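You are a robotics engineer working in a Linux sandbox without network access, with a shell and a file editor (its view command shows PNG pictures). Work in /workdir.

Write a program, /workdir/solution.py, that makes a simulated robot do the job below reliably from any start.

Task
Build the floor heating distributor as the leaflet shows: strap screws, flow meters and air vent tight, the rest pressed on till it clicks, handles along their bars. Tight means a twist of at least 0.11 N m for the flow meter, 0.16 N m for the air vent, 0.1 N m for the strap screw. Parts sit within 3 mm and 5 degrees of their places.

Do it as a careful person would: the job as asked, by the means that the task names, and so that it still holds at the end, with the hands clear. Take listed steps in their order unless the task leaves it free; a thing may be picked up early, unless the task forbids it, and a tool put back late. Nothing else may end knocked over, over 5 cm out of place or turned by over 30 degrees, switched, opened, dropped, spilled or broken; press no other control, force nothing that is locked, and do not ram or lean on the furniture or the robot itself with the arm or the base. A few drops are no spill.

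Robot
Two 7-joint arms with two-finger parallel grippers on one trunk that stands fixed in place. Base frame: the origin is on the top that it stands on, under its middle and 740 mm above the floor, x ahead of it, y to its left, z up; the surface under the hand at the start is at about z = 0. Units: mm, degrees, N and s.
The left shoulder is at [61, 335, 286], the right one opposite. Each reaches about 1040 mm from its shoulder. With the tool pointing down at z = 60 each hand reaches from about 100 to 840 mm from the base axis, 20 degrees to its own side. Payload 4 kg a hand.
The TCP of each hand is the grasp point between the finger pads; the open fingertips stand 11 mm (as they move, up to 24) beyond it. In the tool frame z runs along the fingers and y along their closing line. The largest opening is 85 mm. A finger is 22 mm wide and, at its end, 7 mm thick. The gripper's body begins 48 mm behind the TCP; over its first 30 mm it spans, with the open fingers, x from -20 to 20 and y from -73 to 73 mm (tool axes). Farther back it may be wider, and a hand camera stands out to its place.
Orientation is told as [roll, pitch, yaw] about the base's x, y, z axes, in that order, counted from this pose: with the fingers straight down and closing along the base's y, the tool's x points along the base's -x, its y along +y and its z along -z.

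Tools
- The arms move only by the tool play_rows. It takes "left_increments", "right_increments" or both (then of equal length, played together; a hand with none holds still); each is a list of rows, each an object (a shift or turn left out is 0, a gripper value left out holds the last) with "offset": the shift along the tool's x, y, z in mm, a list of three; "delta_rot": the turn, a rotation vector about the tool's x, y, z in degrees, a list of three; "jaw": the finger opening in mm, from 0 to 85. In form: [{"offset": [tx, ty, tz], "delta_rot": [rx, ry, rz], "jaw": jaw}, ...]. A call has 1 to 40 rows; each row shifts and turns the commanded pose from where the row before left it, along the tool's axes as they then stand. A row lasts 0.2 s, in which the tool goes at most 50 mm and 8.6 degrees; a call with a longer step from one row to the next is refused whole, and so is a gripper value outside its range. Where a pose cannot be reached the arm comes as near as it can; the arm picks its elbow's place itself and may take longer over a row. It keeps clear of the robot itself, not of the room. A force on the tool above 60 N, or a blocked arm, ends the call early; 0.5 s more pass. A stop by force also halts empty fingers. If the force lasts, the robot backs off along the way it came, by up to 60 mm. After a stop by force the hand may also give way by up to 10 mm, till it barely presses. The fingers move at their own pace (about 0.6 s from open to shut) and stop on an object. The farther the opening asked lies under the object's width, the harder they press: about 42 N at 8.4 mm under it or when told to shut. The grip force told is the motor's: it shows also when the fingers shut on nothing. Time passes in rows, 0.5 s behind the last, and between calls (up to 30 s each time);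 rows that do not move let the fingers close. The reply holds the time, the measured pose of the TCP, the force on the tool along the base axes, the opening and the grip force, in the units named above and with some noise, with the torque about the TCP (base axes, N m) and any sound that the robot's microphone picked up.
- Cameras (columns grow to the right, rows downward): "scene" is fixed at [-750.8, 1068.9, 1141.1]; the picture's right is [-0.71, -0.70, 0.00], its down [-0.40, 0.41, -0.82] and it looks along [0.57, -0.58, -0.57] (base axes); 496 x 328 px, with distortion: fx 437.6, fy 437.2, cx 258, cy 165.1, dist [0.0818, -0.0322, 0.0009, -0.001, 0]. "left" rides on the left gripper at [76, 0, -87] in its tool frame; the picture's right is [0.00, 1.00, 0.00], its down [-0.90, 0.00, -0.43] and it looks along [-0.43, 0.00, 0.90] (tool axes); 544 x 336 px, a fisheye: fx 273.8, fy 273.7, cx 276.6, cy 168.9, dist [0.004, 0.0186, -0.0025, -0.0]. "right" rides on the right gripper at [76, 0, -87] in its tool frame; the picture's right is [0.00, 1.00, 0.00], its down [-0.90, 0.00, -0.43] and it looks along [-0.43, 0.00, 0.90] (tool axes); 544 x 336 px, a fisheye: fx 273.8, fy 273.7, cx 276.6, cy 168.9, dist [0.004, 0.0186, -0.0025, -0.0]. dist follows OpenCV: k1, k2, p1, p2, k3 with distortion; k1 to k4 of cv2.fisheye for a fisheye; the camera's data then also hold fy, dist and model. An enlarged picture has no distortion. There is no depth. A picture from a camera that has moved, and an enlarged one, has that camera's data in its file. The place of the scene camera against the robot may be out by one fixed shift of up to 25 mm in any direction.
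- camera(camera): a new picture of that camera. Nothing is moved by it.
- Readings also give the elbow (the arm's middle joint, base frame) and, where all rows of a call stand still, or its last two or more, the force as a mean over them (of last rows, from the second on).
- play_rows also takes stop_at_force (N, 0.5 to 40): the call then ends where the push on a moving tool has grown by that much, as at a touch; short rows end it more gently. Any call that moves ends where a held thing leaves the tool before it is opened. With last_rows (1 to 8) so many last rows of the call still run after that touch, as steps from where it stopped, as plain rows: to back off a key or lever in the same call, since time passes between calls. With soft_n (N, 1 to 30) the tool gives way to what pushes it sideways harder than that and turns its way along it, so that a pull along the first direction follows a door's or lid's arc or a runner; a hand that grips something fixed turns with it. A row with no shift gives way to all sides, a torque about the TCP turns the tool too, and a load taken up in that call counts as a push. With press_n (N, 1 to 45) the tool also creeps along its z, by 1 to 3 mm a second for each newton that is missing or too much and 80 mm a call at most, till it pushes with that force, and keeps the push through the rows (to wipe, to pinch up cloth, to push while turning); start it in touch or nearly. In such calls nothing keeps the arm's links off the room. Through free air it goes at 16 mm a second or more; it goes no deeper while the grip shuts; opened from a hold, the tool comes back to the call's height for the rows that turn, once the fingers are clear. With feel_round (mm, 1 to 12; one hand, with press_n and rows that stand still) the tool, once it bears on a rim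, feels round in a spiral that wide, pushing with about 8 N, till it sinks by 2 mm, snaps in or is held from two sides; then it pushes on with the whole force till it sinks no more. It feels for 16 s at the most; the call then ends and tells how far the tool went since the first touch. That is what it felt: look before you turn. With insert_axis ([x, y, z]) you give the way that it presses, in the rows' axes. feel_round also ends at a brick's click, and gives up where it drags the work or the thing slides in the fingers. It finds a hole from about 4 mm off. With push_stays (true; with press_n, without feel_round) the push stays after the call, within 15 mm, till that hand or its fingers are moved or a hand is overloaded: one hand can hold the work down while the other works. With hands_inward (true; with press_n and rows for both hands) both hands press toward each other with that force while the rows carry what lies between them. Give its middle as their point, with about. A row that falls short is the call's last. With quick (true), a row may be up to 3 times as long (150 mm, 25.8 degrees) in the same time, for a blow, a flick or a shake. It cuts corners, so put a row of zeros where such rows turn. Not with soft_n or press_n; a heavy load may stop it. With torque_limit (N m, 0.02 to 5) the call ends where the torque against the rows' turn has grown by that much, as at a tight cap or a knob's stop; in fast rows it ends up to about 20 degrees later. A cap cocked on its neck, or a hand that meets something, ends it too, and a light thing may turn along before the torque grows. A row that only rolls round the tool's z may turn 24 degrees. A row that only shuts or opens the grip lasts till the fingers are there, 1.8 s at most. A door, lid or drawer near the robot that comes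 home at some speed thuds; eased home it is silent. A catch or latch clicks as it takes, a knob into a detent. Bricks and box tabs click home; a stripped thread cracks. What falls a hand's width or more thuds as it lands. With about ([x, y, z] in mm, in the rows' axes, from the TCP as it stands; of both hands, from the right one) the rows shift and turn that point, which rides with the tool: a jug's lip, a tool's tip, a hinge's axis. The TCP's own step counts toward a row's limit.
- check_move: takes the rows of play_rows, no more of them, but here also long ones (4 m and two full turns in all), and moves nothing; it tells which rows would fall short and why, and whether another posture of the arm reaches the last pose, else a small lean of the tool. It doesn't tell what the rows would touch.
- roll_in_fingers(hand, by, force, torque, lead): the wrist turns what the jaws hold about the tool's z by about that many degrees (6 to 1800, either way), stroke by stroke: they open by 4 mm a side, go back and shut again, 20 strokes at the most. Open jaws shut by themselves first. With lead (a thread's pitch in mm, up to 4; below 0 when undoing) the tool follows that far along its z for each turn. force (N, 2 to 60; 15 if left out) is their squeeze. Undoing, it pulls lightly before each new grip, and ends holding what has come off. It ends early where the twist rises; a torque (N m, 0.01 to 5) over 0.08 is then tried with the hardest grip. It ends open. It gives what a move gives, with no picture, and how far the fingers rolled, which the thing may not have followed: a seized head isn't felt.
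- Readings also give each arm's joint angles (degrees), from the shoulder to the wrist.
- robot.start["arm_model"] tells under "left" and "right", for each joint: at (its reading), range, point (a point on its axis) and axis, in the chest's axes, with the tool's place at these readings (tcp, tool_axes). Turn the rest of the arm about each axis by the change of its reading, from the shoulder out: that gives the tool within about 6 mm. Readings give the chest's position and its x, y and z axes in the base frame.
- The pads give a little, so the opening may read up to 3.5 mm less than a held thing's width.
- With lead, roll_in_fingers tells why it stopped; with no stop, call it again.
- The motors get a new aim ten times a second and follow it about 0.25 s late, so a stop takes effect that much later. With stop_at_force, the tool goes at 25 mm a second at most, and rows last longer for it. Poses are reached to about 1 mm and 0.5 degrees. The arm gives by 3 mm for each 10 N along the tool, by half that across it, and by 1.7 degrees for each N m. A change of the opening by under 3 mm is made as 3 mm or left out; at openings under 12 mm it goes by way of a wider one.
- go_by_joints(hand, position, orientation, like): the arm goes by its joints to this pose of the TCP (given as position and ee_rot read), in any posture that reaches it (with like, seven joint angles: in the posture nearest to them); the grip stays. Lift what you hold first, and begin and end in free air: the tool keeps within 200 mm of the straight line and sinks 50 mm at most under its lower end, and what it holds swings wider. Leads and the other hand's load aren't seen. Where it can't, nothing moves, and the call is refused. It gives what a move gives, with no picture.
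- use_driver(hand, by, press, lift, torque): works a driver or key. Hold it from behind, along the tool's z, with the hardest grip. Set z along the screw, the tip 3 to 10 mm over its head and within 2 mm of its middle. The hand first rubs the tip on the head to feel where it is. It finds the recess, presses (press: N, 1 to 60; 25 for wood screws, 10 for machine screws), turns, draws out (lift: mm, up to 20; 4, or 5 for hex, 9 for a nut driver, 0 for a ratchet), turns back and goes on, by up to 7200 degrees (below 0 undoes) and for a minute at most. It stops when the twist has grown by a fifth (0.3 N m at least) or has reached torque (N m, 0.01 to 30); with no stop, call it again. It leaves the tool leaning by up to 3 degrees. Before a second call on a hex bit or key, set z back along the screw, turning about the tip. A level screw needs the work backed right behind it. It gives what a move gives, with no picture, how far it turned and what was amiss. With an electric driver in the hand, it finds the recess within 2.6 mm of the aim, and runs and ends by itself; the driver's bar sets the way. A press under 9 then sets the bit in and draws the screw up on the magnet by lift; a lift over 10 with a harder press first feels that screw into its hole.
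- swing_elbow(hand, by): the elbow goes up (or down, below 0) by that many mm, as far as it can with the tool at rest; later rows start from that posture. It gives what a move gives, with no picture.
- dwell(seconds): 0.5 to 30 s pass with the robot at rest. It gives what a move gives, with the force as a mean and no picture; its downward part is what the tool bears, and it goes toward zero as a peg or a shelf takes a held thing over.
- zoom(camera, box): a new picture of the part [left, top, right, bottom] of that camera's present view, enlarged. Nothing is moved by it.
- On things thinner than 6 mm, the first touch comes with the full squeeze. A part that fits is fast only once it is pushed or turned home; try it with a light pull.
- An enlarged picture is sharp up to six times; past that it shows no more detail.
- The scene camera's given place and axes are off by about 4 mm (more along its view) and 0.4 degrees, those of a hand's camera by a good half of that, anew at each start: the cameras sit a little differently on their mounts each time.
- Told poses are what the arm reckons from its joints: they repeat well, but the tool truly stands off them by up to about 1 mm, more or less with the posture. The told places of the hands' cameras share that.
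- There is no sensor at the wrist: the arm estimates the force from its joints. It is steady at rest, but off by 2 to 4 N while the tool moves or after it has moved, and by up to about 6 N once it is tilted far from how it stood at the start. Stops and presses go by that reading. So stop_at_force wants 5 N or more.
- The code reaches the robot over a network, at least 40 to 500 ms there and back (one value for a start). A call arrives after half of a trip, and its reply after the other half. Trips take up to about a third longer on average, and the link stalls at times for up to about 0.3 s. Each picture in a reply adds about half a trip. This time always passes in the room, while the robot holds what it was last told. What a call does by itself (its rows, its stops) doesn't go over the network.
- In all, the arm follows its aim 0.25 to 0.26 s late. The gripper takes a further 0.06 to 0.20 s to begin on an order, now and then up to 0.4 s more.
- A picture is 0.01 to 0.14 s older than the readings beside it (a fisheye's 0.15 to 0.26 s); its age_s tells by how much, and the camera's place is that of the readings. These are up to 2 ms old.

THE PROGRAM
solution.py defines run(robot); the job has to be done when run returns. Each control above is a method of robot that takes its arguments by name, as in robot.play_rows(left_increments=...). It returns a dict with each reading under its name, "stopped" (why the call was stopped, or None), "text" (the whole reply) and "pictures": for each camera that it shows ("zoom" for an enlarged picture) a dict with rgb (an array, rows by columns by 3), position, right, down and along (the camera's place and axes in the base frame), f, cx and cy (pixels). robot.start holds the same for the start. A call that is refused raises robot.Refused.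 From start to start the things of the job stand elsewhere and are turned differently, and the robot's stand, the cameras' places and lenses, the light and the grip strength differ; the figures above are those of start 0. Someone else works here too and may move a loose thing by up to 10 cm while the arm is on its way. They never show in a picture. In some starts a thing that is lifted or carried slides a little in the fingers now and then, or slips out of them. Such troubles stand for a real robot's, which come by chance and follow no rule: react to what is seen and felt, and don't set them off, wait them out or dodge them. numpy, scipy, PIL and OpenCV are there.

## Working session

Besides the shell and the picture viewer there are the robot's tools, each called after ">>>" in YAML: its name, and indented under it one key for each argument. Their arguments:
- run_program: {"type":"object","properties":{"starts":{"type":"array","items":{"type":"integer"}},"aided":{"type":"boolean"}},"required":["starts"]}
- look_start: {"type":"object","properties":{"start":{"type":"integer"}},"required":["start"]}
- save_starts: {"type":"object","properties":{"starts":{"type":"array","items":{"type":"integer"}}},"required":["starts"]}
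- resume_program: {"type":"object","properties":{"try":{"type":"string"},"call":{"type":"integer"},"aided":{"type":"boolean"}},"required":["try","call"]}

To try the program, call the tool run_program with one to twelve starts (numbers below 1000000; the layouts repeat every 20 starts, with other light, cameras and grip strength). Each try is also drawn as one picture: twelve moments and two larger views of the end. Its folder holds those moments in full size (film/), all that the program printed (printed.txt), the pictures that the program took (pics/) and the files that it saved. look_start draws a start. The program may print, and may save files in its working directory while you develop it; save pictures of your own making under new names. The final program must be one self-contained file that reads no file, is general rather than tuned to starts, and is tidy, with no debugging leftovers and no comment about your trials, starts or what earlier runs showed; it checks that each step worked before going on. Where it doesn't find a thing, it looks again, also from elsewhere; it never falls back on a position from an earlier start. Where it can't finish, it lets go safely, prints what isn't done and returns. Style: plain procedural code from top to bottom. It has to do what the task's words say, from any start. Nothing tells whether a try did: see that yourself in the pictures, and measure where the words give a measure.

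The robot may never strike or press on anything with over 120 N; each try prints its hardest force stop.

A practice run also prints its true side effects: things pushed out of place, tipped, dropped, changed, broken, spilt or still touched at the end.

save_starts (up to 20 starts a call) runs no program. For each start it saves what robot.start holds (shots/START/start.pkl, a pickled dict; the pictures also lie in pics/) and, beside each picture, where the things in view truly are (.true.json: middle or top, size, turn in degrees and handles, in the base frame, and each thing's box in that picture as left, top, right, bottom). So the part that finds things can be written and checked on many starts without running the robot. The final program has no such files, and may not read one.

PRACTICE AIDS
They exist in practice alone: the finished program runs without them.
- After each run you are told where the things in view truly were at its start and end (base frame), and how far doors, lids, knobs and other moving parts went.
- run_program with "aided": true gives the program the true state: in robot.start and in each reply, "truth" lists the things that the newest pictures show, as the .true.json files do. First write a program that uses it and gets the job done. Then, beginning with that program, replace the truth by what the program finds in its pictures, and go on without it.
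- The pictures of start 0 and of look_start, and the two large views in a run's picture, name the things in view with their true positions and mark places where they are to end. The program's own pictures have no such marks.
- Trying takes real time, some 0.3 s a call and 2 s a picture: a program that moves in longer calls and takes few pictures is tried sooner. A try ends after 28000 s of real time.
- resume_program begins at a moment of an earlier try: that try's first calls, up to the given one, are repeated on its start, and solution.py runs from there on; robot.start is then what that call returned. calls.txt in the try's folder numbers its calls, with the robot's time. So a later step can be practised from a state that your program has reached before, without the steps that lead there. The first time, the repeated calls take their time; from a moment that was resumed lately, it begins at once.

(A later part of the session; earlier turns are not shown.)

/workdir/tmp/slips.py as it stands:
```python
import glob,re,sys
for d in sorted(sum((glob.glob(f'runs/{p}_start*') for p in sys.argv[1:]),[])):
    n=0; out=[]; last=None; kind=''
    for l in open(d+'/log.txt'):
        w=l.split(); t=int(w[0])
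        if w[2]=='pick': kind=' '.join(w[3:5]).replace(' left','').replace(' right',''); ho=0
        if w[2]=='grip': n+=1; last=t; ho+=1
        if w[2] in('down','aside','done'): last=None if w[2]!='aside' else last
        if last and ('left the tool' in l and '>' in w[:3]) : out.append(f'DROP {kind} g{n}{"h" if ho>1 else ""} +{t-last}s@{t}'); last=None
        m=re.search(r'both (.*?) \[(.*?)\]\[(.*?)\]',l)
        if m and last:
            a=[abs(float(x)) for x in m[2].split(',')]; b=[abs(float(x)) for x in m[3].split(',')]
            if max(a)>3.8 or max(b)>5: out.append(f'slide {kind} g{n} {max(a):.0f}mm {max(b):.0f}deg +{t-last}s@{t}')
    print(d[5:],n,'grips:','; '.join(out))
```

```bash
cd /workdir; cat src/e1_look.py src/f_survey.py; cat tmp/mock.py
```

```text
# ---------------------------------------------------------------- taking pictures

FISHEYE_F, FISHEYE_CENTRE, FISHEYE_SIZE = 273.8, np.array([276.6, 168.9]), np.array([544, 336])
TURNS = np.array([0, 45, -45, 90, -90, 135, -135])


def snap(hand, point, size):
    """An enlarged picture about that many mm wide round a point, with a mask of what the robot leaves free."""
    x, y, z = apply(inverse(tool_of(hand) @ CAMERA), point)
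    centre = FISHEYE_CENTRE + FISHEYE_F * np.arctan2(np.hypot(x, y), z) * unit(np.array([x, y]))
    half = min(FISHEYE_F * np.arctan(size / 2 / np.linalg.norm([x, y, z])), 160)
    centre = np.clip(centre, half, FISHEYE_SIZE - half)
    picture = call('zoom', camera=hand, box=np.r_[centre - half, centre + half].tolist())['pictures']['zoom']
    told = frame(picture['position'], picture['along'], picture['down'])
    view = {'hand': hand, 'told': told, 'pose': told @ STATE['mount'][hand], 'f': picture['f'],
            'centre': np.array([picture['cx'], picture['cy']]), 'rgb': np.asarray(picture['rgb'])}
    view['free'] = free_mask(view)
    view['grippers'] = [(round(opening_of(each)), tool_of(each)) for each in HANDS]
    view['openings'] = [opening_of(each) for each in HANDS]; view['truth'] = STATE['reading'].get('truth')  #dev
    return view


def between_fingers(view):
    """The view for a thing that is held: the grippers hide only what is behind them."""
    screens = [([{**p, 'planes': p['planes'] - [0, 0, 0, 0.8]} for p in finger_shape(opening) + PALM[:3]], tool)
               for opening, tool in view['grippers']]
    return {**view, 'free': np.pad(np.ones(np.subtract(view['free'].shape, 8), np.uint8), 4), 'screens': screens}


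def free_mask(view):
    """1 where neither the arms nor the grippers hide the scene."""
    mask = np.zeros(view['rgb'].shape[:2], np.uint8)
    to_camera = inverse(view['pose'])
    for hand in HANDS:
        tool = tool_of(hand)
        pieces = [apply(tool, p['corners']) for p in finger_shape(round(opening_of(hand))) + PALM]
        balls = skeleton(hand, joints_of(hand))[:20]
        pieces += [ball[:3] + ball[3] * unit(np.array(list(itertools.product((-1, 0, 1), repeat=3)))) for ball in balls]
        for corners in pieces + [p['corners'] for p in ROBOT_FEET]:
            if apply(to_camera, corners)[:, 2].min() > 5:
                cv2.fillConvexPoly(mask, cv2.convexHull(project(view, corners).round().astype(np.int32)), 1)
    mask[[0, -1]] = mask[:, [0, -1]] = 1
    return 1 - cv2.dilate(mask, np.ones((7, 7), np.uint8))


def sight_lines(hand, joints, targets):
    """The share of the targets that this arm's camera sees past the arms and the leaflet."""
    eye = (arm_pose(hand, joints)[0] @ CAMERA)[:3, 3]
    columns = [np.linspace([60, y, 0, 50], [60, y, 290, 50], 7) for y in (-330, 330)]
    balls = np.concatenate([skeleton(hand, joints)[:20], skeleton(OTHER[hand], joints_of(OTHER[hand]))] + columns)
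    rays = targets - eye
    share = np.clip((balls[:, :3] - eye) @ rays.T / (rays ** 2).sum(1), 0, 1)
    seen = (np.linalg.norm(eye + share[..., None] * rays - balls[:, None, :3], axis=2) > balls[:, 3:]).all(0)
    for leaflet in things_of('leaflet'):
        local = inverse(leaflet['pose'])
        seen &= ~hidden(SHAPES['leaflet'], apply(local, targets), apply(local, eye))
    return seen.mean()


def things_of(*kinds):
    return [thing for thing in STATE['things'] if thing['kind'] in kinds]


def viewpoint(point, distance, yaw, tilt):
    """The tool's pose that has the point in the picture above the fingers, seen from a tilt off the vertical."""
    sight = shift(*point) @ turn(Z, yaw) @ turn(Y, tilt) @ turn(Z, -90) @ turn(X, 180) @ shift(z=-distance)
    return sight @ inverse(CAMERA @ turn(X, 10))


def look_at(hand, point, size, distance=500, tilts=(0, 20, -20), turns=TURNS):
    """Goes to where the camera best sees the ground round a point, and takes a picture."""
    heights, points = airspace() + 2, load_skin(hand)
    targets = point + size / 2.6 * np.array(list(itertools.product((-1, 0, 1), (-1, 0, 1), [0])))
    outward, choices = heading(point - [60, SIDE[hand] * 330, 0]), []
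    for tilt, aside in itertools.product(tilts, turns):
        goal = viewpoint(point, distance, outward + aside, tilt)
        joints = next((q for q in itertools.islice(postures(hand, goal), 2)
                       if free_posture(hand, q, heights, points)), None)
        if joints is not None:
            choices.append((sight_lines(hand, joints, targets) - 0.002 * len(choices), goal, joints))
            if choices[-1][0] > 0.9:
                break
    for _, goal, joints in sorted(choices, key=lambda choice: -choice[0])[:3]:
        try:
            travel(hand, goal, joints)
        except Trouble:
            continue
        rest(hand, 1)
        return snap(hand, point, size)
    return None


# ---------------------------------------------------------------- getting to know the table

def nearer_hand(point):
    return 'left' if point[1] > 0 else 'right'


def use(hand):
    """Gets the other arm out of the way."""
    park(OTHER[hand])
    return hand


def find_plate():
    views = []
    for (x, y), hand in itertools.product(((330, 110), (250, 330), (450, 330)), HANDS):
        views += filter(None, [look_at(use(hand), np.array([x, SIDE[hand] * y, 10]), 620)])
        found = identify(views, {'plate': 1}, least=0.33) if hand == HANDS[-1] else []
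        for plate in found:
            plate['pose'] = plate['pose'] @ turn(Z, 180 * (plate['pose'][0, 0] < 0))
            return plate
    raise Trouble('the plate was not found')


def calibrate_at(hand, plate):
    """Looks at the brackets from many sides, to learn how the camera sits."""
    views = []
    for side, distance, tilt, aside in ((1, 230, 0, 0), (1, 230, 25, 80), (-1, 260, -20, 60), (0, 450, 0, 120),
                                        (1, 230, 0, 160), (0, 450, 15, -60), (-1, 260, 20, -45), (1, 230, -25, -100)):
        point = apply(plate['pose'], [0, 92 * side * SIDE[hand], 55])
        views += filter(None, [look_at(hand, point, 0.85 * distance, distance, (tilt, 0, 20, -20),
                                       aside + np.array([0, 20, -20, 40, -40]))])
    keep_views('cal_' + hand, views)  #dev
    score = calibrate(hand, views, plate)
    log('cal', hand, len(views), STATE['mount'][hand][:3, 3].round(2), rotvec(STATE['mount'][hand]).round(2), round(score, 2), plate['pose'][:3, 3].round(1))  #dev
    if len(views) < 4 or score < 0.3:
        STATE['mount'][hand] = np.eye(4)


def tour(hand, staggered=False):
    """Close and wide views of a hand's half of the table."""
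    close, wide, back = [], [], 95 * staggered
    for row, y in enumerate(np.array([95, 285, 475, 665]) - back):
        for x in (np.array([60, 250, 440, 630]) + back)[::(-1) ** row]:
            point = np.array([x, SIDE[hand] * y, 10.0])
            if on_table(point, -70) and (view := look_at(hand, point, 270, turns=TURNS + 70 * staggered)):
                close.append(view)
                if 150 < x < 540 and y < 500:
                    wide.append(snap(hand, point, 600))
    return close, wide


def survey():
    """Finds the plate, the parts, and all else that stands on the table."""
    plate = find_plate()
    STATE['things'].append(plate)
    close, wide = [], []
    for hand in HANDS[::-1]:
        calibrate_at(use(hand), plate)
        for views, more in zip((close, wide), tour(hand)):
            views += more
    keep_views('small', close); keep_views('wide', wide)  #dev
    STATE['things'] = [plate, find_leaflet(wide, plate['pose']), *find_cradles(wide, plate['pose'])]
    middling = ('flow meter', 'actuator', 'air vent', 'thermometer', 'red handle', 'blue handle', 'lock ring', 'block')
    for views, kinds, rests, least in ((wide, ('flow bar', 'return bar', 'driver'), 3, 0.45), (close, ('strap',), 1, 0.45),
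                                       (close, middling, 1, 0.42), (close, ('screw', 'cap'), 1, 0.38)):
        STATE['things'] += identify(views, {kind: COUNTS.get(kind, 1) for kind in kinds}, standing(), rests, least)
    log('survey', *[f"{t['kind']}{middle_of(t).round().astype(int).tolist()}{t.get('score', 0):.2f}".replace(' ', '') for t in STATE['things']])  #dev
    return plate


def sweeps(kind, near):
    """Sets of views in which to seek a part: first from two sides round where it was, then of the whole table."""
    if near is not None:
        hand, views = nearer_hand(near), []
        for each, aside in ((hand, 0), (hand, 100), (OTHER[hand], 0)):
            if len(views) < 2:
                turns = TURNS + aside + 70 * STATE['troubles']
                views += filter(None, [look_at(use(each), near, 260 + LENGTHS[kind], 450, turns=turns)])
        yield views
    for staggered, hand in itertools.product((True, False), HANDS if near is None or near[1] > 0 else HANDS[::-1]):
        close, wide = tour(use(hand), staggered)
        yield wide if LENGTHS[kind] > 200 else close


def search(kind, near=None):
    """Finds one more part of a kind; a place where a close look has not borne it out counts less."""
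    def merit(thing):
        return thing['score'] - 0.12 * sum(other == kind and np.linalg.norm((middle_of(thing) - place)[:2]) < 6
                                           for other, place in STATE['misses'])

    found = []
    for views in filter(None, sweeps(kind, near)):
        found += identify(views, {kind: 2}, standing(), least=0.42)
        keep_case('f', views, {'kind': kind, 'pose': shift(*(near if near is not None else Z))}) if len(views) < 3 else 0  #dev
        log('  sweep', kind, len(views), *[f"{middle_of(t).round().tolist()}{t['score']:.2f}" for t in found])  #dev
        if max(map(merit, found), default=0) > 0.48:
            break
    if not found:
        raise Trouble(f'no {kind} was found')
    STATE['things'].append(max(found, key=merit))
    log('found', kind, middle_of(STATE['things'][-1]).round(), STATE['things'][-1]['pose'][2, :3].round(1), off_truth(STATE['things'][-1]))  #dev


def forget(part):
    """Takes a part off the map, to be sought where it was last."""
    STATE['things'] = [thing for thing in STATE['things'] if thing is not part]
    STATE['lost'].append((part['kind'], middle_of(part) * [1, 1, 0]))
    STATE['misses'].append(STATE['lost'][-1])


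def measure(part, views):
    """Fits a loose part to close views; says how surely the newest one that has it in sight shows it there."""
    kind, shape = part['kind'], SHAPES[part['kind']]
    keep_case('m', views, part)  #dev
    views = [behind(view, standing(but=part)) for view in views]
    pose, edges = fit(views, shape, part['pose'], (0, 1, 5), (5, 3, 2, 1))
    if len(views) > 1:
        pose, edges = lying(views, kind, pose)
    part['pose'] = pose
    sure = likeness([view for view in views if colour_score(view, kind, pose)[1] > 0.4][-1:] or views, kind, pose, edges)
    log('  measure', kind, middle_of(part).round(1), round(sure, 2), round(edges, 2), off_truth(part)); draw('m_' + kind, views[-1], [part])  #dev
    return sure
exec(open('/workdir/dv2.py').read())
import traceback
class Fake:
    class Refused(Exception): pass
    def __init__(s,k):
        s.start=pickle.load(open(f'shots/{k}/start.pkl','rb')); s.t=0; s.n=0; s.w={h:85. for h in HANDS}; s.block={h:0 for h in HANDS}
        s.q={h:np.array(s.start[h+'_joint angles'],float) for h in HANDS}; s.cmd={}; s.low=99
    def reply(s,text=''):
        s.n+=1; r={'stopped':None,'text':text,'time':s.t}
        for h in HANDS:
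            p=arm_pose(h,s.q[h])[0]
            r.update({h+'_position':p[:3,3].tolist(),h+'_ee_rot':Rotation.from_matrix((p@DOWN)[:3,:3]).as_euler('xyz',degrees=True).tolist(),h+'_joint angles':s.q[h].tolist(),h+'_grip_width':s.w[h],h+'_ft_force':[0,0,0]})
        return r
    def play_rows(s,**a):
        for h in HANDS:
            for row in a.get(h+'_increments',[]):
                assert np.linalg.norm(row['offset'])<=50 and np.linalg.norm(row['delta_rot'])<=8.6,row
                s.cmd[h]=s.cmd.get(h,arm_pose(h,s.q[h])[0])@shift(*row['offset'])@turn(row['delta_rot'],1); s.t+=0.2
                q=follow(h,s.q[h],s.cmd[h],12)
                if q is None or joint_room(h,q)<0: print('   LIMIT',h,s.cmd[h][:3,3].round(),[f.name for f in traceback.extract_stack()[-7:-3]])
                else: s.q[h]=q
                if 'jaw' in row: s.w[h]=max(row['jaw'],s.block[h]); s.block[h]*=row['jaw']<=s.block[h]
        s.t+=.5; return s.reply()
    def go_by_joints(s,hand,position,orientation,like):
        g=shift(*position); g[:3,:3]=Rotation.from_euler('xyz',orientation,degrees=True).as_matrix(); g=g@DOWN
        q=follow(hand,np.array(like),g,12); s.t+=1+np.abs(q-s.q[hand]).max()/30; s.q[hand]=q; s.cmd[hand]=g; return s.reply()
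    def roll_in_fingers(s,**a): s.t+=50; return s.reply('torque asked for')
def snap(hand,point,size): return {'x':1}
def between_fingers(v): return v
def measure(part,views):
    if rng.random()<NOISE and len(views)==1: part['pose']=shift(*rng.normal(0,1,2))@part['pose']
    return .9
def check_hold(hand): held_pose(hand); return True
def measure_hold(*a): return True
def feel_height(*a): pass
def look_at_seat(*a): pass
def log_call(*a): pass
def search(kind,near=None): raise Trouble(f'no {kind} was found')
_take,_top=take,touch_top
def take(hand,part,width,rough=False): STATE['robot'].block[hand]=width; _take(hand,part,width,rough)
def touch_top(*a): _top(*a); STATE['snaps']+=1; return 0
def log(*a,quiet=False):
    if (a[0] in('aside','trouble') and str(a[1])!='dropped') or VERB: EV.append(' '.join(map(str,a[:2] if a[0]=='aside' and not VERB else a)))
    if a[0]=='pick': PICK.append(a[2][0]+a[5][5:]+('' if a[6] else '!')+('R' if a[7]<0 else ''))
def survey():
    F=pickle.load(open(f'tmp/det_{K}.pkl','rb')); F=[{'kind':t['kind'],'pose':t['pose']} for t in F]
    for kind,pose,t in truth_of(K):
        if kind in COUNTS and not any(f['kind']==kind and np.linalg.norm(middle_of(f)-t['centre'])<20 for f in F): F.append({'kind':kind,'pose':pose})
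        if 'bar' in kind:
            for f in F:
                if f['kind']==kind: f['pose']=pose
    F=[f for f in F if f['kind']!='cradle']; P=[f for f in F if f['kind']=='plate'][0]['pose']; F+=[{'kind':'cradle','pose':P@shift(35,y)} for y in (-235,235)]
    STATE['things']=F
    for f in things_of('strap'): f['pose']=settled(f)
    return things_of('plate')[0]
_lift=lift
def lift(hand):
    part=STATE['held'][hand]
    if rng.random()<DROP and not part.get('dropped'):
        part['dropped']=True; lay=part['pose']; kind=part['kind']; move(hand,shift(z=60)@STATE['aim'][hand]); STATE['robot'].block[hand]=0; STATE['held'][hand]=None
        hm=widened(height_map(standing(but=part)),1); n=rng.integers(len(RESTS[kind]))
        for k in range(200):
            spot=middle_of(part)[:2]+rng.normal(0,25+k,2); pose=rested(kind,turn(Z,rng.uniform(0,360))@RESTS[kind][n][0],*spot); pose=settled({'kind':kind,'pose':pose})
            if on_table(spot,20) and gap(hm,apply(pose,SKINS[kind]))>-0.5: break
        part['pose']=pose; part['tried']=[]; PICK.append('<%s %d>'%(kind,n)); raise Trouble('dropped')
    _lift(hand)
DROP=float(os.environ.get('D',0))
VERB=bool(os.environ.get('V')); NOISE=float(os.environ.get('N',0))
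for K in map(int,sys.argv[1:]):
    EV=[];PICK=[]; rng=np.random.default_rng(K+int(os.environ.get('S',0))); parked_balls.cache_clear(); t0=time.process_time(); R=Fake(K)
    import io,contextlib
    out=io.StringIO()
    with contextlib.redirect_stdout(out): run(R)
    lines=[l for l in out.getvalue().splitlines() if 'trying again' not in l]
    print(K,'t',round(R.t),'calls',R.n,'cpu',round(time.process_time()-t0),'|',' '.join(PICK),'|','; '.join(lines),'\n    ',('\n' if VERB else '; ').join(EV),flush=True)
```

```bash
cd /workdir; cat devlog.py lg.sh ed.py; cat src/a0_head.py src/a1_parts.py src/a2_hand.py
```

```text
import pickle, time, os
_N = [0, 0]
_LOG = open('log.txt', 'a') if __name__ != '__main__' else None
def log(*a, quiet=False):
    line = '%.0f #%d ' % (STATE['reading']['time'], _N[0]) + ' '.join(str(x.tolist() if isinstance(x, np.ndarray) else x) for x in a)
    if a[0] == 'end': line += ' cpu %.0f' % time.process_time()
    if _LOG: _LOG.write(line + '\n'); _LOG.flush()
    else: print(line)
def log_call(control, arguments, reply):
    _N[0] += 1
    extra = [l for l in reply['text'].splitlines() if not l.startswith(('time', 'left_', 'right_', 'chest')) and 'joints allow' not in l]
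    extra = [l.replace('the force on the tool changed by as much as was asked', 'touch').split('; the commanded pose')[0] for l in extra]
    if control == 'roll_in_fingers' and 'fingers rolled' not in reply: log('KEYS', list(reply))
    if control != 'zoom' and (extra or reply['stopped']): log('    >', control, {k: v for k, v in arguments.items() if 'incr' not in k and k not in ('like', 'insert_axis')}, ' | '.join(extra)[:300])
def keep_views(name, views):
    if KEEP: pickle.dump([{**{k: v for k, v in w.items() if k not in ('maps', 'free')}, 'free': np.packbits(w['free'] > 0.5)} for w in views if w], open(name + '.pkl', 'wb'))
def draw(name, view, items):
    im = view['rgb'][:, :, ::-1].copy()
    for t in items:
        eye = apply(inverse(t['pose']), view['pose'][:3, 3]); sc = view['f'] / np.linalg.norm(eye)
        P, _ = outline(SHAPES[t['kind']], eye, 3 / sc)
        u = project(view, apply(t['pose'], P)).round().astype(int); u = u[((u >= 0) & (u < im.shape[1::-1])).all(1)]
        im[u[:, 1], u[:, 0]] = (0, 255, 0)
    _N[1] += 1
    cv2.imwrite('d%04d_%03d_%s.jpg' % (_N[0], _N[1], name.replace(' ', '_')), im, [1, 92])
def packed(w):
    return {**{k: v for k, v in w.items() if k not in ('maps', 'free', 'screens', 'rgb')}, 'free': np.packbits(w['free'] > 0.5), 'jpg': cv2.imencode('.jpg', w['rgb'], [1, 98, cv2.IMWRITE_JPEG_SAMPLING_FACTOR, cv2.IMWRITE_JPEG_SAMPLING_FACTOR_444])[1]}
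def plain(t): return {k: v for k, v in t.items() if k in ('kind', 'pose', 'grasp', 'width')}
def keep_case(name, views, part, **more):
    if KEEP: pickle.dump({'views': [packed(w) for w in views], 'part': plain(part), 'others': [plain(t) for t in standing(but=part)], 'tools': {h: tool_of(h) for h in HANDS}, **more}, open('c%04d_%s_%s.pkl' % (_N[0], name, part['kind'].replace(' ', '_')), 'wb'))
NAMES = {'bracket strap': 'strap', 'valve actuator': 'actuator', 'red valve handle': 'red handle', 'blue valve handle': 'blue handle', 'strap screw': 'screw'}
def off_truth(part):
    mid = apply(part['pose'], [-9.3, 0, -3]) if 'bar' in part['kind'] else middle_of(part)
    tr = STATE['reading'].get('truth') or []; tr = tr.get('things', []) if isinstance(tr, dict) else tr
    ts = [t for t in tr if NAMES.get(t['name'], t['name']) == part['kind']]
    if not ts: return ''
    t = min(ts, key=lambda t: np.linalg.norm(mid - t['centre']))
    if np.linalg.norm(mid - t['centre']) > 60: return ''
    return 'ERR %s tilt %.0f/%d' % ((mid - t['centre']).round().astype(int).tolist(), angle_between(part['pose'][:3, 2], Z), t['tilt'])
def change_of(part, pose, tool):
    return str((inverse(tool)[:3, :3] @ apply(pose - part['pose'], MIDDLES[part['kind']])).round(1).tolist()) + str(rotvec(inverse(tool) @ pose @ inverse(part['pose']) @ tool).round(1).tolist())
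KEEP = True
def inject(hand): return None
#!/bin/sh
# usage: ./lg.sh run_dir_prefix [from_time]
sed -e 's/\(left\|right\) joints allow a turn about the tool.s z of: \[[^]]*\]\( | \)\?//g' -e 's/the force on the tool changed by as much as was asked.*/touch/' runs/$1/log.txt | grep -v '> play_rows {[^}]*} *$' | grep -v 'touch$' | awk -v t=${2:-0} -v u=${3:-99999} '$1>=t && $1<=u' | cut -c1-${W:-200} | grep -v '   flat 0' | uniq -f2
def sub(f,a,b,n=1):
    f='/workdir/src/'+f.replace('.py','')+'.py'; s=open(f).read(); assert s.count(a)>=1,(f,a); assert n!=1 or s.count(a)==1,(f,a,s.count(a)); open(f,'w').write(s.replace(a,b))
def swap(f,name,new):
    """replace top-level def name(...) by new text"""
    import re
    f='/workdir/src/'+f.replace('.py','')+'.py'; s=open(f).read(); i=s.index('def '+name+'('); m=re.search(r'\n\n\n',s[i:]); j=i+m.start() if m else len(s.rstrip('\n'))
    open(f,'w').write(s[:i]+new.strip('\n')+s[j:])
"""Builds the floor heating distributor of the leaflet with two arms.

The parts are found by laying their known shapes on the hand cameras' pictures. Each is picked up, handed over to
the other hand where it has to be turned upright, set on its seat, and pressed or screwed home.
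"""
import functools
import itertools

import cv2
import numpy as np
import scipy.fft
from scipy.sparse.csgraph import dijkstra
from scipy.spatial import ConvexHull, cKDTree
from scipy.spatial.transform import Rotation

X, Y, Z = np.eye(3)
HANDS = ('left', 'right')
SIDE = {'left': 1, 'right': -1}
OTHER = {'left': 'right', 'right': 'left'}
UPPER_ARM, FOREARM, WRIST = 421.0, 314.5, 309.5
STATE = {}


class Trouble(Exception):
    """A step did not work out."""


# ---------------------------------------------------------------- the parts, each in its own frame (z up as fitted)

def plate_shape():
    shape = [box((-95, 95), (-170, 170), (0, 12), 'plate')]
    for y in (-92, 92):
        shape += [box((-78, 78), (y - 8, y + 8), (12, 42), 'steel'), disc(2.9, 74.6, 'black', shift(0, y, 0)),
                  box((-14, 14), (y - 9.4, y + 9.4), (42, 74.6), 'steel')]
        for s in (-1, 1):
            shape += [box((s * 14, s * 34.3), (y - 8, y + 8), (42, 70.4), 'steel', (2.8, 3.3)),
                      box((s * 69.6, s * 78), (y - 8, y + 8), (42, 57.4), 'steel', (2.8, 3.3)),
                      box((-14, 14), (y + s * 9.6, y + s * 15.6), (66, 77.9), 'steel', (1.7, 2.1))]
    return shape


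def bar_shape(label, port):
    """The origin is in the middle of the section at the middle port; the ball valve is toward -x."""
    section = [(sy * y, sz * z) for sy in (-1, 1) for sz in (-1, 1) for y, z in ((17, 15), (16, 16))]
    level = turn(Y, 90) @ turn(Z, 30)
    shape = [piece([(x, y, z) for x in (-121, 145) for y, z in section], 'steel'),
             lathe([(16, 6.7), (24.8, 6.7), (26, 5.5)], 'brass', at=shift(128)),
             lathe([(0, 9), (25, 9)], 'steel', at=shift(-142)),
             box((-145.8, -138.2), (-3.8, 3.8), (25, 31.2), 'brass', (1.2, 1.8)),
             lathe([(-130, 19), (-121, 19)], 'brass', 6, level), lathe([(-154, 16), (-130, 16)], 'steel', at=level),
             lathe([(-164, 19), (-154, 19)], 'steel', 6, level)]
    for s in (-1, 1):
        shape += [box((s * 79.8, s * 82.8), (-20, 20), (-19.4, 14.5), 'steel'),
                  box((-72, 72), (s * 16.8, s * 17.1), (-4, 4), label)]
    for x in (-50, 0, 50):
        shape += [lathe(port, 'brass', at=shift(x)), lathe([(-39.2, 10.4), (-16, 10.4)], 'brass', at=shift(x))]
    return shape


def handle_shape(colour):
    wing = ((8.9, 3.3), (26.5, 8.4), (26.5, 21), (15, 21), (8.9, 14))
    return [box((-8.9, 8.9), (-8.9, 8.9), (0, 14), colour)] + [
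        piece([(s * x, y, z) for x, z in wing for y in (-3, 3)], colour) for s in (-1, 1)]


SHAPES = {
    'plate': plate_shape(),
    'flow bar': bar_shape('red', [(16, 6), (25.3, 6), (26.5, 4.8)]),
    'return bar': bar_shape('blue', [(16, 14.7), (23.8, 14.7), (25, 13.5)]),
    'strap': [box((-9, 9), (-73, 73), (10.7, 14.9), 'steel'), disc(3.35, 14.9, 'any')] + [
        box((-9, 9), (s * 69.7, s * 73), (0, 10.7), 'steel') for s in (-1, 1)],
    'screw': [lathe([(0, 2.2), (1, 2.9), (16, 2.9)], 'dull'), lathe([(16, 5.4), (19, 5.4), (20, 4.3)], 'steel'),
              disc(3.15, 20, 'any')],
    'flow meter': [lathe([(0, 12.7), (12.2, 12.7)], 'brass', 6, turn(Z, 30)),
                   lathe([(12.2, 10), (24, 10), (27, 7.6)], 'black'), lathe([(27, 7.5), (58, 7.5), (61, 5)], 'white'),
                   lathe([(51, 7.6), (54, 7.6)], 'red')],
    'lock ring': [lathe([(0, 14.6), (15, 14.6)], 'red'), disc(11.2, 15, 'any'), disc(11.2, 0, 'any')],
    'actuator': [lathe([(0, 19), (11, 19)], 'steel'), lathe([(11, 20), (42.7, 20), (48, 17)], 'white'),
                 lathe([(48, 11), (52, 11)], 'blue')],
    'thermometer': [lathe([(0, 12.5), (12, 12.5)], 'black'), lathe([(12, 20), (26.5, 20)], 'steel'),
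                    disc(18.7, 26.5, 'white')],
    'air vent': [lathe([(0, 14), (12, 14)], 'brass', 6, turn(Z, 30)), lathe([(12, 16), (43, 16), (47, 13.2)], 'brass'),
                 lathe([(47, 3.5), (53, 3.5)], 'brass')],
    'cap': [lathe([(0, 6.9), (14, 6.9)], 'black')],
    'red handle': handle_shape('red'),
    'blue handle': handle_shape('blue'),
    'leaflet': [piece([(x, y, z) for x, z in ((0, 0), (151, 266), (160, 266), (160, 0)) for y in (-210, 210)], 'steel')],
    'cradle': [box((-102, 102), (-20, 20), (0, 5), 'wood')] + [
        box((s * 88, s * 102), (-21, 21), (0, 29), 'wood') for s in (-1, 1)],
    'block': [box((-14, 14), (-45, 45), (0, 16), 'wood')] + [disc(2.8, 16, 'any', shift(0, y)) for y in (-25, 25)],
    'driver': [lathe([(0, 11), (4, 15), (14, 16)], 'brass'), lathe([(14, 16), (76, 15)], 'black'),
               lathe([(76, 13), (96, 13), (102, 7)], 'brass'), lathe([(102, 3), (204, 3)], 'steel')],
    'unseen': [box((-100, 800), (-800, 800), (0, 90), 'any'), box((490, 800), (-420, 420), (0, 280), 'any')],
}

# How each thing can rest, the usual way first: its turn from upright, and the turn about the vertical after which
# it looks the same.
ON_ITS_SIDE, UPRIGHT = (turn(Y, 90), 360), (np.eye(4), 0)
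BAR_RESTS = [(turn(X, roll), 360) for roll in (0, 90, -90, 64, -64, 180)]
HANDLE_RESTS = [(np.eye(4), 180), (turn(X, 180), 180), (turn(X, 90), 360)]
RESTS = {
    'plate': [(np.eye(4), 180)], 'block': [(np.eye(4), 180)], 'driver': [(turn(Y, 92), 360)],
    'flow bar': BAR_RESTS, 'return bar': BAR_RESTS, 'red handle': HANDLE_RESTS, 'blue handle': HANDLE_RESTS,
    'strap': [(np.eye(4), 180), (turn(Y, 180), 180), ON_ITS_SIDE],
    'screw': [(turn(Y, 79), 360), (turn(Y, 180), 0)],
    'flow meter': [(turn(Y, 96), 360), UPRIGHT],
    'lock ring': [UPRIGHT, (turn(Y, 90), 180)],
    'actuator': [ON_ITS_SIDE, UPRIGHT, (turn(Y, 180), 0)],
    'thermometer': [UPRIGHT, (turn(Y, 180), 0), ON_ITS_SIDE, (turn(Y, 58), 360)],
    'air vent': [ON_ITS_SIDE, UPRIGHT],
    'cap': [UPRIGHT, (turn(Y, 90), 180)],
}
COUNTS = {'flow bar': 1, 'return bar': 1, 'strap': 2, 'screw': 2, 'flow meter': 3, 'lock ring': 3, 'actuator': 3,
          'thermometer': 1, 'air vent': 1, 'cap': 1, 'red handle': 1, 'blue handle': 1}
SPINS = {**dict.fromkeys(COUNTS, 15), 'flow bar': 360, 'return bar': 360, 'strap': 180, 'red handle': 180,
         'blue handle': 180}
SKINS = {kind: skin(SHAPES[kind], 4) for kind in COUNTS}
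MIDDLES = {kind: (corners_of(shape).min(0) + corners_of(shape).max(0)) / 2 for kind, shape in SHAPES.items()}
LENGTHS = {kind: np.ptp(corners_of(shape), axis=0).max() for kind, shape in SHAPES.items()}


def middle_of(thing):
    return apply(thing['pose'], MIDDLES[thing['kind']])


def rested(kind, turned, x=0.0, y=0.0, ground=0.0):
    """The pose of a thing that is turned so, has its middle over (x, y) and rests on the ground."""
    pose = turned @ shift(*-MIDDLES[kind])
    return shift(x, y, ground - apply(pose, corners_of(SHAPES[kind]))[:, 2].min()) @ pose


def resting_up(kind, wish, rests=None):
    """Of the directions in a thing that can point up in its first few rests, the one nearest to a wished one."""
    ups = [turn(Z, spin)[:3, :3] @ turned[2, :3]
           for turned, _ in RESTS[kind][:rests] for spin in range(0, 360, SPINS[kind])]
    return max(ups, key=lambda up: up @ wish)


def tipped(a, b, most=180):
    """The least turn that takes one direction to another, or at most that many degrees toward it."""
    return turn(unit(np.cross(a, b)), min(angle_between(a, b), most))


# ---------------------------------------------------------------- the gripper, in the tool's frame

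DOWN = np.diag([-1.0, 1.0, -1.0, 1.0])
CAMERA = frame([76, 0, -87], [-0.4305, 0, 0.9026], [-0.9026, 0, -0.4305])
PALM = [box((-19.5, 19.5), (-42, 42), (-100, -48), 'black'), lathe([(-360, 47), (-150, 47), (-100, 39)], 'black', 12),
        box((-54, -34), (-20, 20), (-119, -83), 'black'), box((38, 96), (-13, 13), (-120, -83), 'black'),
        box((30, 72), (-45, 45), (-160, -134), 'white')]


def fingertip(opening):
    """How far the fingertips stand beyond the TCP."""
    return np.interp(opening, [20, 30, 40, 50, 60, 70, 85], [24.2, 23.6, 22.7, 21.0, 19.1, 16.5, 11.3])


@functools.cache
def finger_shape(opening):
    half, tip = opening / 2, fingertip(opening)
    links = [(14, half, tip - 37.5), (14, half + 13.5, tip - 37.5), (14, half + 26 + opening / 13, tip - 46),
             (19.5, 68, -58), (19.5, 69, -92), (19.5, 12, -92), (19.5, 12, -50)]
    return [part for s in (-1, 1) for part in (
        box((-11, 11), (s * half, s * (half + 7)), (tip - 37.5, tip), 'black'),
        box((-8, 8), (s * (half + 7), s * (half + 13)), (tip - 37.5, tip - 6), 'black'),
        piece([(side * x, s * y, z) for side in (-1, 1) for x, y, z in links], 'black'))]


@functools.cache
def gripper_skin(opening):
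    fingers = finger_shape(opening)
    return np.r_[skin(fingers[:2] + fingers[3:5], 3.5), skin(fingers[2::3] + PALM[:1], 8), skin(PALM[1:], 14)]
```

```bash
cd /workdir; python tmp/slips.py 037 038 2>&1 | cut -c1-220 | head -60
```

```text
037_start1 6 grips: DROP return bar g1 +3s@428
037_start10 26 grips: 
037_start13 49 grips: 
037_start14 56 grips: slide actuator g22 2mm 8deg +4s@2503; DROP air vent g29 +3s@2967; DROP red handle g37 +7s@3570
037_start3 1 grips: DROP flow bar g1 +31s@344
037_start4 37 grips: DROP actuator g24 +5s@2466
037_start6 16 grips: DROP strap g10 +29s@1053
037_start7 10 grips: DROP strap g5 +5s@783
037_start8 31 grips: slide flow bar g1 4mm 1deg +19s@339; DROP screw g7 +3s@929; slide lock ring g28 4mm 0deg +14s@2176; slide lock ring g31 17mm 2deg +14s@2322
037_start9 33 grips: slide flow bar g2 8mm 0deg +17s@446; slide cap g31 1mm 6deg +3s@2926
038_start1 33 grips: 
038_start10 33 grips: slide return bar g2 7mm 1deg +22s@382; slide screw g6 8mm 1deg +28s@901
038_start13 20 grips: DROP flow bar g1 +36s@414; DROP return bar g3 +12s@588; slide return bar g8 7mm 0deg +33s@1095; DROP strap g10 +3s@1329; DROP screw g16 +11s@1778
038_start14 20 grips: 
038_start3 33 grips: 
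038_start6 24 grips: slide return bar g1 6mm 1deg +48s@399; DROP screw g11 +4s@1030
038_start7 25 grips: slide flow bar g1 6mm 1deg +40s@378; DROP screw g22h +2s@2868
038_start8 31 grips: DROP screw g5 +2s@596
```

```bash
cd /workdir; cat src/e2_find.py
```

```text
# ---------------------------------------------------------------- finding things in pictures

COLOURS = ('red', 'brass', 'blue', 'steel', 'white', 'black', 'dull', 'ground', 'plate', 'wood', 'straight', 'slanted')


def above(values, level, width):
    return np.clip(0.5 + (values - level) / width, 0, 1)


def wood_colour(planes, free):
    """The colour of the table's wood all over a picture, carried across whatever else is in it."""
    small, free = planes[::8, ::8], free[::8, ::8] > 0
    warm = free & (np.abs(small[..., 1:] - [0.17, 0.29]) < [0.14, 0.11]).all(2)
    overall = np.median(small[warm], axis=0) if warm.sum() > 300 else [np.median(small[..., 0]), 0.19, 0.29]
    wood = overall = np.float32(overall) + np.zeros_like(small)
    for _ in range(3):
        weight = (free * np.exp(-(((small - wood) / np.float32([0.6, 0.05, 0.06])) ** 2).sum(2)))[..., None]
        wood = cv2.GaussianBlur(weight * small + 0.02 * overall, (0, 0), 6)
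        wood /= cv2.GaussianBlur(weight + 0.02, (0, 0), 6)[..., None]
    return cv2.resize(wood, planes.shape[1::-1])


def colour_maps(view):
    """At half size, from 0 to 255: how well each pixel agrees with each colour, and how edges run on the table."""
    if 'maps' not in view:
        planes = colour_planes(view['rgb'])
        light, reddish, yellowish = cv2.split(planes - wood_colour(planes, view['free']))
        red, brass = above(reddish, 0.22, 0.15), above(yellowish, 0.13, 0.12)
        blue = above(-yellowish, 0.35, 0.1) * above(-reddish, 0.12, 0.08)
        pale = above(-reddish, 0.06, 0.06) * above(-yellowish, 0.08, 0.08) * (1 - blue)
        ground = 1 - np.maximum.reduce([red, brass, blue, pale])
        gx, gy = gradients(view)
        edges = ((gx - 1j * gy) ** 2).sum(2) / ((gx * gx + gy * gy).sum(2) + 0.025 ** 2)
        edges *= np.exp(2j * np.radians(heading(view['pose'][:3, 0])))
        maps = [red, brass, blue, pale, pale * above(light, 0, 0.4), pale * above(-light, 0.1, 0.4),
                pale * above(-light, -0.12, 0.25), ground, ground * above(-yellowish, 0.09, 0.08),
                ground * above(yellowish, -0.09, 0.08), 0.5 + edges.real / 2, 0.5 + edges.imag / 2]
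        view['maps'] = np.dstack([cv2.pyrDown(np.uint8(255 * image)) for image in maps])
    return view['maps']


def colour_weights(shape, which, seen):
    """For an image of piece numbers: how much each pixel counts toward each colour; small patches count more."""
    colours = np.array([p['colour'] for p in shape] + ['any'])[which]
    masks = {colour: (colours == colour) & seen for colour in set(colours[seen]) - {'any'}}
    total = sum(np.sqrt(mask.sum()) for mask in masks.values())
    weights = {colour: 0.7 * mask / np.sqrt(mask.sum()) / total for colour, mask in masks.items()}
    rim = (cv2.dilate(np.uint8(which >= 0), np.ones((5, 5), np.uint8)) > 0) & (which < 0) & seen
    return {COLOURS.index(colour): w for colour, w in {**weights, 'ground': 0.3 * rim / max(rim.sum(), 1)}.items()}


def colour_score(view, kind, pose):
    """How well a picture's colours agree with a thing at this pose, and the share of it that is in view."""
    pixels = project(view, apply(pose, corners_of(SHAPES[kind])))
    pitch = max(np.sqrt(cv2.contourArea(cv2.convexHull(np.float32(pixels))) / 350), 1)
    grid = np.dstack(np.meshgrid(*[np.arange(low - 3 * pitch, high + 3 * pitch, pitch)
                                   for low, high in zip(pixels.min(0), pixels.max(0))]))
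    camera = inverse(pose) @ view['pose']
    rays = np.c_[(grid.reshape(-1, 2) - view['centre']) / view['f'], np.ones(grid.size // 2)] @ camera[:3, :3].T
    which = cast(SHAPES[kind], camera[:3, 3], rays)[1].reshape(grid.shape[:2])
    seen, values = sample(view['free'], grid) > 0, sample(colour_maps(view), grid / 2) / 255
    score = sum((weight * values[..., colour]).sum() for colour, weight in colour_weights(SHAPES[kind], which, seen).items())
    return score, (seen & (which >= 0)).sum() / max((which >= 0).sum(), 1)


@functools.cache
def pattern(kind, number, cell):
    """A resting thing seen from above: its level, and its pixels' weights for the colours and the edge directions."""
    shape, pose = SHAPES[kind], rested(kind, RESTS[kind][number][0])
    half = int(np.linalg.norm(apply(pose, corners_of(shape))[:, :2], axis=1).max() / cell) + 4
    grid = cell * np.dstack(np.meshgrid(*[np.arange(-half, half + 1.0)] * 2)).reshape(-1, 2)
    starts = apply(inverse(pose), np.c_[grid, np.full(len(grid), 300)])
    depth, which = cast(shape, starts, np.tile(-pose[2, :3], (len(grid), 1)))
    weights = colour_weights(shape, which.reshape(2 * half + 1, -1), np.ones((2 * half + 1,) * 2, bool))
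    points, way = outline(shape, apply(inverse(pose), [0, 0, 3000]), cell / 2)
    points, way = apply(pose, points), way @ pose[:3, :3].T
    edges = np.zeros((2 * half + 1,) * 2, complex)
    np.add.at(edges, tuple((points[:, 1::-1] / cell + half).round().astype(int).T),
              -(way[:, 0] + 1j * way[:, 1]) ** 2 / len(points))
    return np.median(300 - depth[which >= 0]), weights, edges


def mosaic(views, level, cell):
    """The views' maps laid side by side on a level (rows along y), and the place of the first cell."""
    spans = [on_plane(view, [[0, 0], [543, 0], [0, 543], [543, 543]], level)[:, :2] for view in views]
    spans = [np.clip([span.min(0), span.max(0)], [-130, -850], [800, 850]) // cell for span in spans]
    first, last = np.min(spans, axis=(0, 1)), np.max(spans, axis=(0, 1))
    total = np.full((*np.int32(last - first)[::-1] + 1, len(COLOURS)), 1e-9, np.float32)
    total[..., :-2], total[..., -2:], weights = 1e-9 * 100, 1e-9 * 128, total[..., :1].copy()
    for view, (low, high) in zip(views, spans):
        x, y = np.meshgrid(*[cell * np.arange(a, b + 1) for a, b in zip(low, high)])
        pixels = np.float32(project(view, np.dstack([x, y, np.full(x.shape, level)])))
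        weight = cv2.remap(view['free'], pixels, None, cv2.INTER_NEAREST) * np.exp(-((pixels - 272) ** 2).sum(2) / 1e4)
        blur = int(np.linalg.norm(pixels[0, 0] - pixels[0, min(1, len(x[0]) - 1)]) / 2 + 0.5) | 1
        window = tuple(slice(int(a), int(b) + 1) for a, b in zip(low - first, high - first))[::-1]
        total[window] += weight[..., None] * cv2.remap(cv2.blur(colour_maps(view), (min(blur, 9),) * 2), pixels / 2, None, 1)
        weights[window] += weight[..., None]
    total /= 255 * weights
    total[..., -2:] = 2 * total[..., -2:] - 1
    return total, first * cell


def on_table(spot, margin=0):
    """Whether a spot is on the top round the plate."""
    return all((np.abs(spot[:2] - apply(plate['pose'], [0, 0, 0])[:2]) < np.array([392, 604]) - margin).all()
               for plate in things_of('plate'))


def ground_at(points):
    """The level of the table, the plate or a cradle's base under each point."""
    levels = np.zeros(len(points))
    for thing in things_of('plate', 'cradle'):
        corner = SHAPES[thing['kind']][0]['corners'].max(0)
        levels[(np.abs(apply(inverse(thing['pose']), points)[:, :2]) < corner[:2] - 1.5).all(1)] = corner[2]
    return levels


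def rough_matches(views, kinds, rests):
    """Places and turns on the table at which the kinds' patterns match the views."""
    cell = float(np.interp(min(LENGTHS[kind] for kind in kinds), [20, 60, 200], [1.5, 2.5, 4]).round(1))
    cases = [(kind, number) for kind in kinds for number in range(len(RESTS[kind][:rests]))]
    matches = []
    for level in {round(pattern(*case, cell)[0] / 16) * 16 for case in cases}:
        maps, corner = mosaic(views, level, cell)
        size = [cv2.getOptimalDFTSize(n + int(max(LENGTHS[kind] for kind in kinds) / cell) + 12) for n in maps.shape[:2]]
        spectrum = functools.cache(lambda colour: scipy.fft.rfft2(maps[..., colour], size))
        for kind, number in cases:
            height, weights, edges = pattern(kind, number, cell)
            if round(height / 16) * 16 != level:
                continue
            turned, period = RESTS[kind][number]
            share = 0.75 if kind == 'block' else 0.3
            best, best_yaw = np.zeros((2, *maps.shape[:2]), np.float32)
            for yaw in np.arange(0, max(period, 1), np.clip(400 * cell / LENGTHS[kind], 5, 20)):
                spin = cv2.getRotationMatrix2D((len(edges) // 2,) * 2, 180 - yaw, 1)
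                spun = 1.6 * share * edges * np.exp(2j * np.radians(yaw))
                kernels = {**{colour: (1 - share) * w for colour, w in weights.items()}, -2: spun.real, -1: spun.imag}
                score = scipy.fft.irfft2(sum(spectrum(colour) * scipy.fft.rfft2(cv2.warpAffine(np.float32(k), spin, k.shape), size)
                                             for colour, k in kernels.items()), size)
                score = score[len(edges) // 2:, len(edges) // 2:][:len(best), :best.shape[1]]
                best_yaw[score > best] = yaw
                best = np.maximum(best, score)
            peaks = np.argwhere((best == cv2.dilate(best, np.ones((7, 7), np.uint8))) & (best > 0.45))
            peaks = [(peak, corner + cell * peak[::-1]) for peak in sorted(peaks, key=lambda p: -best[tuple(p)])[:300]]
            matches += [{'kind': kind, 'rest': number, 'score': best[tuple(peak)],
                         'pose': rested(kind, turn(Z, best_yaw[tuple(peak)]) @ turned, *spot, *ground_at([[*spot, 0]]))}
                        for peak, spot in peaks if on_table(spot)][:12]
    return sorted(matches, key=lambda match: -match['score'])


def footprint(thing):
    return cv2.convexHull(np.float32(apply(thing['pose'], corners_of(SHAPES[thing['kind']]))[:, :2]))


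def clash(a, b):
    """Whether two things would take up much the same place."""
    if np.linalg.norm(middle_of(a) - middle_of(b)) > (LENGTHS[a['kind']] + LENGTHS[b['kind']]) / 2:
        return False
    prints = footprint(a), footprint(b)
    return cv2.intersectConvexConvex(*prints)[0] > 0.45 * min(map(cv2.contourArea, prints))


def best_views(views, thing, count):
    """The views that show most of a thing, nearest to their middle."""
    corners = apply(thing['pose'], corners_of(SHAPES[thing['kind']]))
    merits = [(sample(view['free'], project(view, corners)) > 0).mean()
              - np.linalg.norm(project(view, middle_of(thing)) - 272) / 1500 for view in views]
    return [views[k] for k in np.argsort(merits)[::-1][:count] if merits[k] > max(merits) - 0.3]


def likeness(views, kind, pose, edges):
    """From 0 to 1: how surely the views show this thing at this pose, given the score of its edges."""
    colours, shares = np.transpose([colour_score(view, kind, pose) for view in views])
    return edges ** 0.35 * (colours @ shares) / (shares.sum() + 1e-9) * min(1, shares.max() + 0.3)


def settled(part):
    """The nearest pose in which a part rests on the ground, with one end on the plate if it reaches over that."""
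    kind, middle = part['kind'], middle_of(part)
    turned = shift(*-part['pose'][:3, 3]) @ part['pose']
    turned = tipped(turned[:3, :3] @ resting_up(kind, turned[2, :3]), Z) @ turned
    points = apply(turned, SKINS[kind] - MIDDLES[kind])
    across = np.r_[np.linalg.svd(points[:, :2], full_matrices=False)[2][1], 0]
    ground = ground_at(points + middle)
    heights = {lean: (ground - apply(turn(across, lean), points)[:, 2]).max() for lean in np.arange(-10, 10.1, 0.5)}
    lean = min(heights, key=lambda lean: heights[lean] + 0.02 * abs(lean)) if np.ptp(ground) else 0
    return shift(*middle[:2], heights[lean]) @ turn(across, lean) @ turned @ shift(*-MIDDLES[kind])


def lying(views, kind, pose):
    """The best fit near a pose: flat on the ground, unless a propped pose fits clearly better."""
    shape = SHAPES[kind]
    flat = fit(views, shape, settled({'kind': kind, 'pose': pose}), (0, 1, 5), (5, 3, 2, 1))
    propped = max((fit(views, shape, guess, range(6), (6, 4, 2.5, 1.5, 1)) for guess in (pose, flat[0])),
                  key=lambda fitted: fitted[1])
    ends = MIDDLES[kind] + np.ptp(corners_of(shape), axis=0) / 2 * np.r_[np.eye(3), -np.eye(3)]
    differs = np.abs(apply(propped[0] - flat[0], ends)[:, 2]).max() > 2.5
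    log('  flat %.2f propped %.2f' % (flat[1], propped[1]), (apply(propped[0] - flat[0], MIDDLES[kind])).round(1), round(angle_between(propped[0][2, :3], flat[0][2, :3]), 1))  #dev
    return propped if differs and propped[1] > flat[1] + 0.08 else flat


def refined(match, views):
    """A rough match fitted to the edges in the views that show it best."""
    kind, big = match['kind'], LENGTHS[match['kind']] > 100
    views = best_views(views, match, 4 if 'bar' in kind else 2)
    pose, edges = fit(views[:2], SHAPES[kind], match['pose'], range(6) if 'bar' in kind else (0, 1, 5),
                      (8, 5, 3, 1.5) if big else (4, 2.5, 1.5), count=300 if big else 150)
    if big and kind in COUNTS and edges > 0.3:
        pose, edges = lying(views[:2], kind, pose)
    return {'kind': kind, 'pose': pose, 'score': likeness(views, kind, pose, edges) * 0.93 ** bool(match['rest'])}


def without(view, things):
    """The view with these things masked out, but for the plate's flat and what is of wood."""
    free = view['free'].copy()
    for thing in things:
        for p in SHAPES[thing['kind']]:
            corners = apply(thing['pose'], p['corners'])
            if p['colour'] not in ('plate', 'wood') and apply(inverse(view['pose']), corners)[:, 2].min() > 5:
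                hull = cv2.convexHull(project(view, corners).round().astype(np.int32))
                cv2.fillConvexPoly(free, hull, 0)
                cv2.polylines(free, [hull], True, 0, 12 if thing['kind'] == 'leaflet' else 3)
    colour_maps(view)
    return {**view, 'free': free}


def behind(view, things):
    """The view for fitting a thing that these others may hide in part."""
    return {**view, 'screens': [(SHAPES[t['kind']], t['pose']) for t in things
                                if np.abs(project(view, middle_of(t)) - 272).max() < 900]}


def identify(views, wanted, known=(), rests=None, least=0.45):
    """Up to the wanted number of each kind of thing that the views show besides the known ones."""
    views, found = [without(view, known) for view in views], []
    matches = rough_matches(views, list(wanted), rests)
    for _ in range(sum(wanted.values()) + 8):
        sure = [thing['kind'] for thing in found if thing['score'] > 0.68]
        first = next((m for m in matches if sure.count(m['kind']) < wanted[m['kind']]), None)
        if first is None:
            break
        rivals = [m for m in matches if m['score'] > first['score'] - 0.2 and clash(m, first)]
        tries = rivals[:4] + [{**m, 'pose': shift(*middle_of(m)) @ turn(Z, 180) @ shift(*-middle_of(m)) @ m['pose']}
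                              for m in rivals[:2] if RESTS[m['kind']][m['rest']][1] == 360]
        best = max((refined(m, views) for m in tries), key=lambda thing: thing['score'])
        matches = [m for m in matches if not any(m is r for r in rivals) and not (best['score'] > 0.55 and clash(m, best))]
        found.append(best)
    kept = []
    for thing in sorted(found, key=lambda t: -t['score']):
        if (thing['score'] > least and not any(clash(thing, other) for other in kept)
                and sum(other['kind'] == thing['kind'] for other in kept) < wanted[thing['kind']]):
            kept.append(thing)
    return kept


def calibrate(hand, views, plate):
    """Finds how a camera sits on its mount, and the plate, so that the plate's edges agree in all its views."""
    for reach in (5, 3, 2, 1.2, 0.8):
        for view in views:
            view['pose'] = view['told'] @ STATE['mount'][hand]
        found = [edge_search(view, SHAPES['plate'], plate['pose'], reach, 900) for view in views]
        slides = [twisted(plate['pose'], 0.1 * np.eye(6)[k]) for k in (0, 1, 5)]
        slopes = [10 * edge_slopes(view, f, slides + [twisted(view['pose'], -0.1 * step) for step in np.eye(6)])
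                  for view, f in zip(views, found)]
        change = solve_edges(found, slopes, reach, np.r_[0.1, 0.1, 0.1, 1, 1, 1, 20, 20, 20])
        plate['pose'] = plate['pose'] @ shift(*change[:2]) @ turn(Z, change[2])
        STATE['mount'][hand] = STATE['mount'][hand] @ twisted(np.eye(4), change[3:])
    return edge_score(found)


def find_leaflet(views, plate):
    """The leaflet stands somewhere behind the plate and faces it."""
    views = sorted(views, key=lambda view: np.linalg.norm(view['pose'][:2, 3] - apply(plate, [150, 0, 0])[:2]))[:3]
    fits = [fit(views, SHAPES['leaflet'], plate @ shift(x, y), (0, 1), (16, 8, 3), spread=(20, 10))
            for x in (175, 200, 225) for y in range(-60, 61, 12)]
    return {'kind': 'leaflet', 'pose': max(fits, key=lambda fitted: fitted[1])[0]}


def find_cradles(views, plate):
    """The bars' cradles stand off the two ends of the plate."""
    cradles = [{'kind': 'cradle', 'pose': plate @ shift(35, y)} for y in (-235, 235)]
    for cradle in cradles:
        cradle['pose'] = fit(best_views(views, cradle, 3), SHAPES['cradle'], cradle['pose'], (0, 1), (6, 3, 1.5))[0]
    return cradles
```

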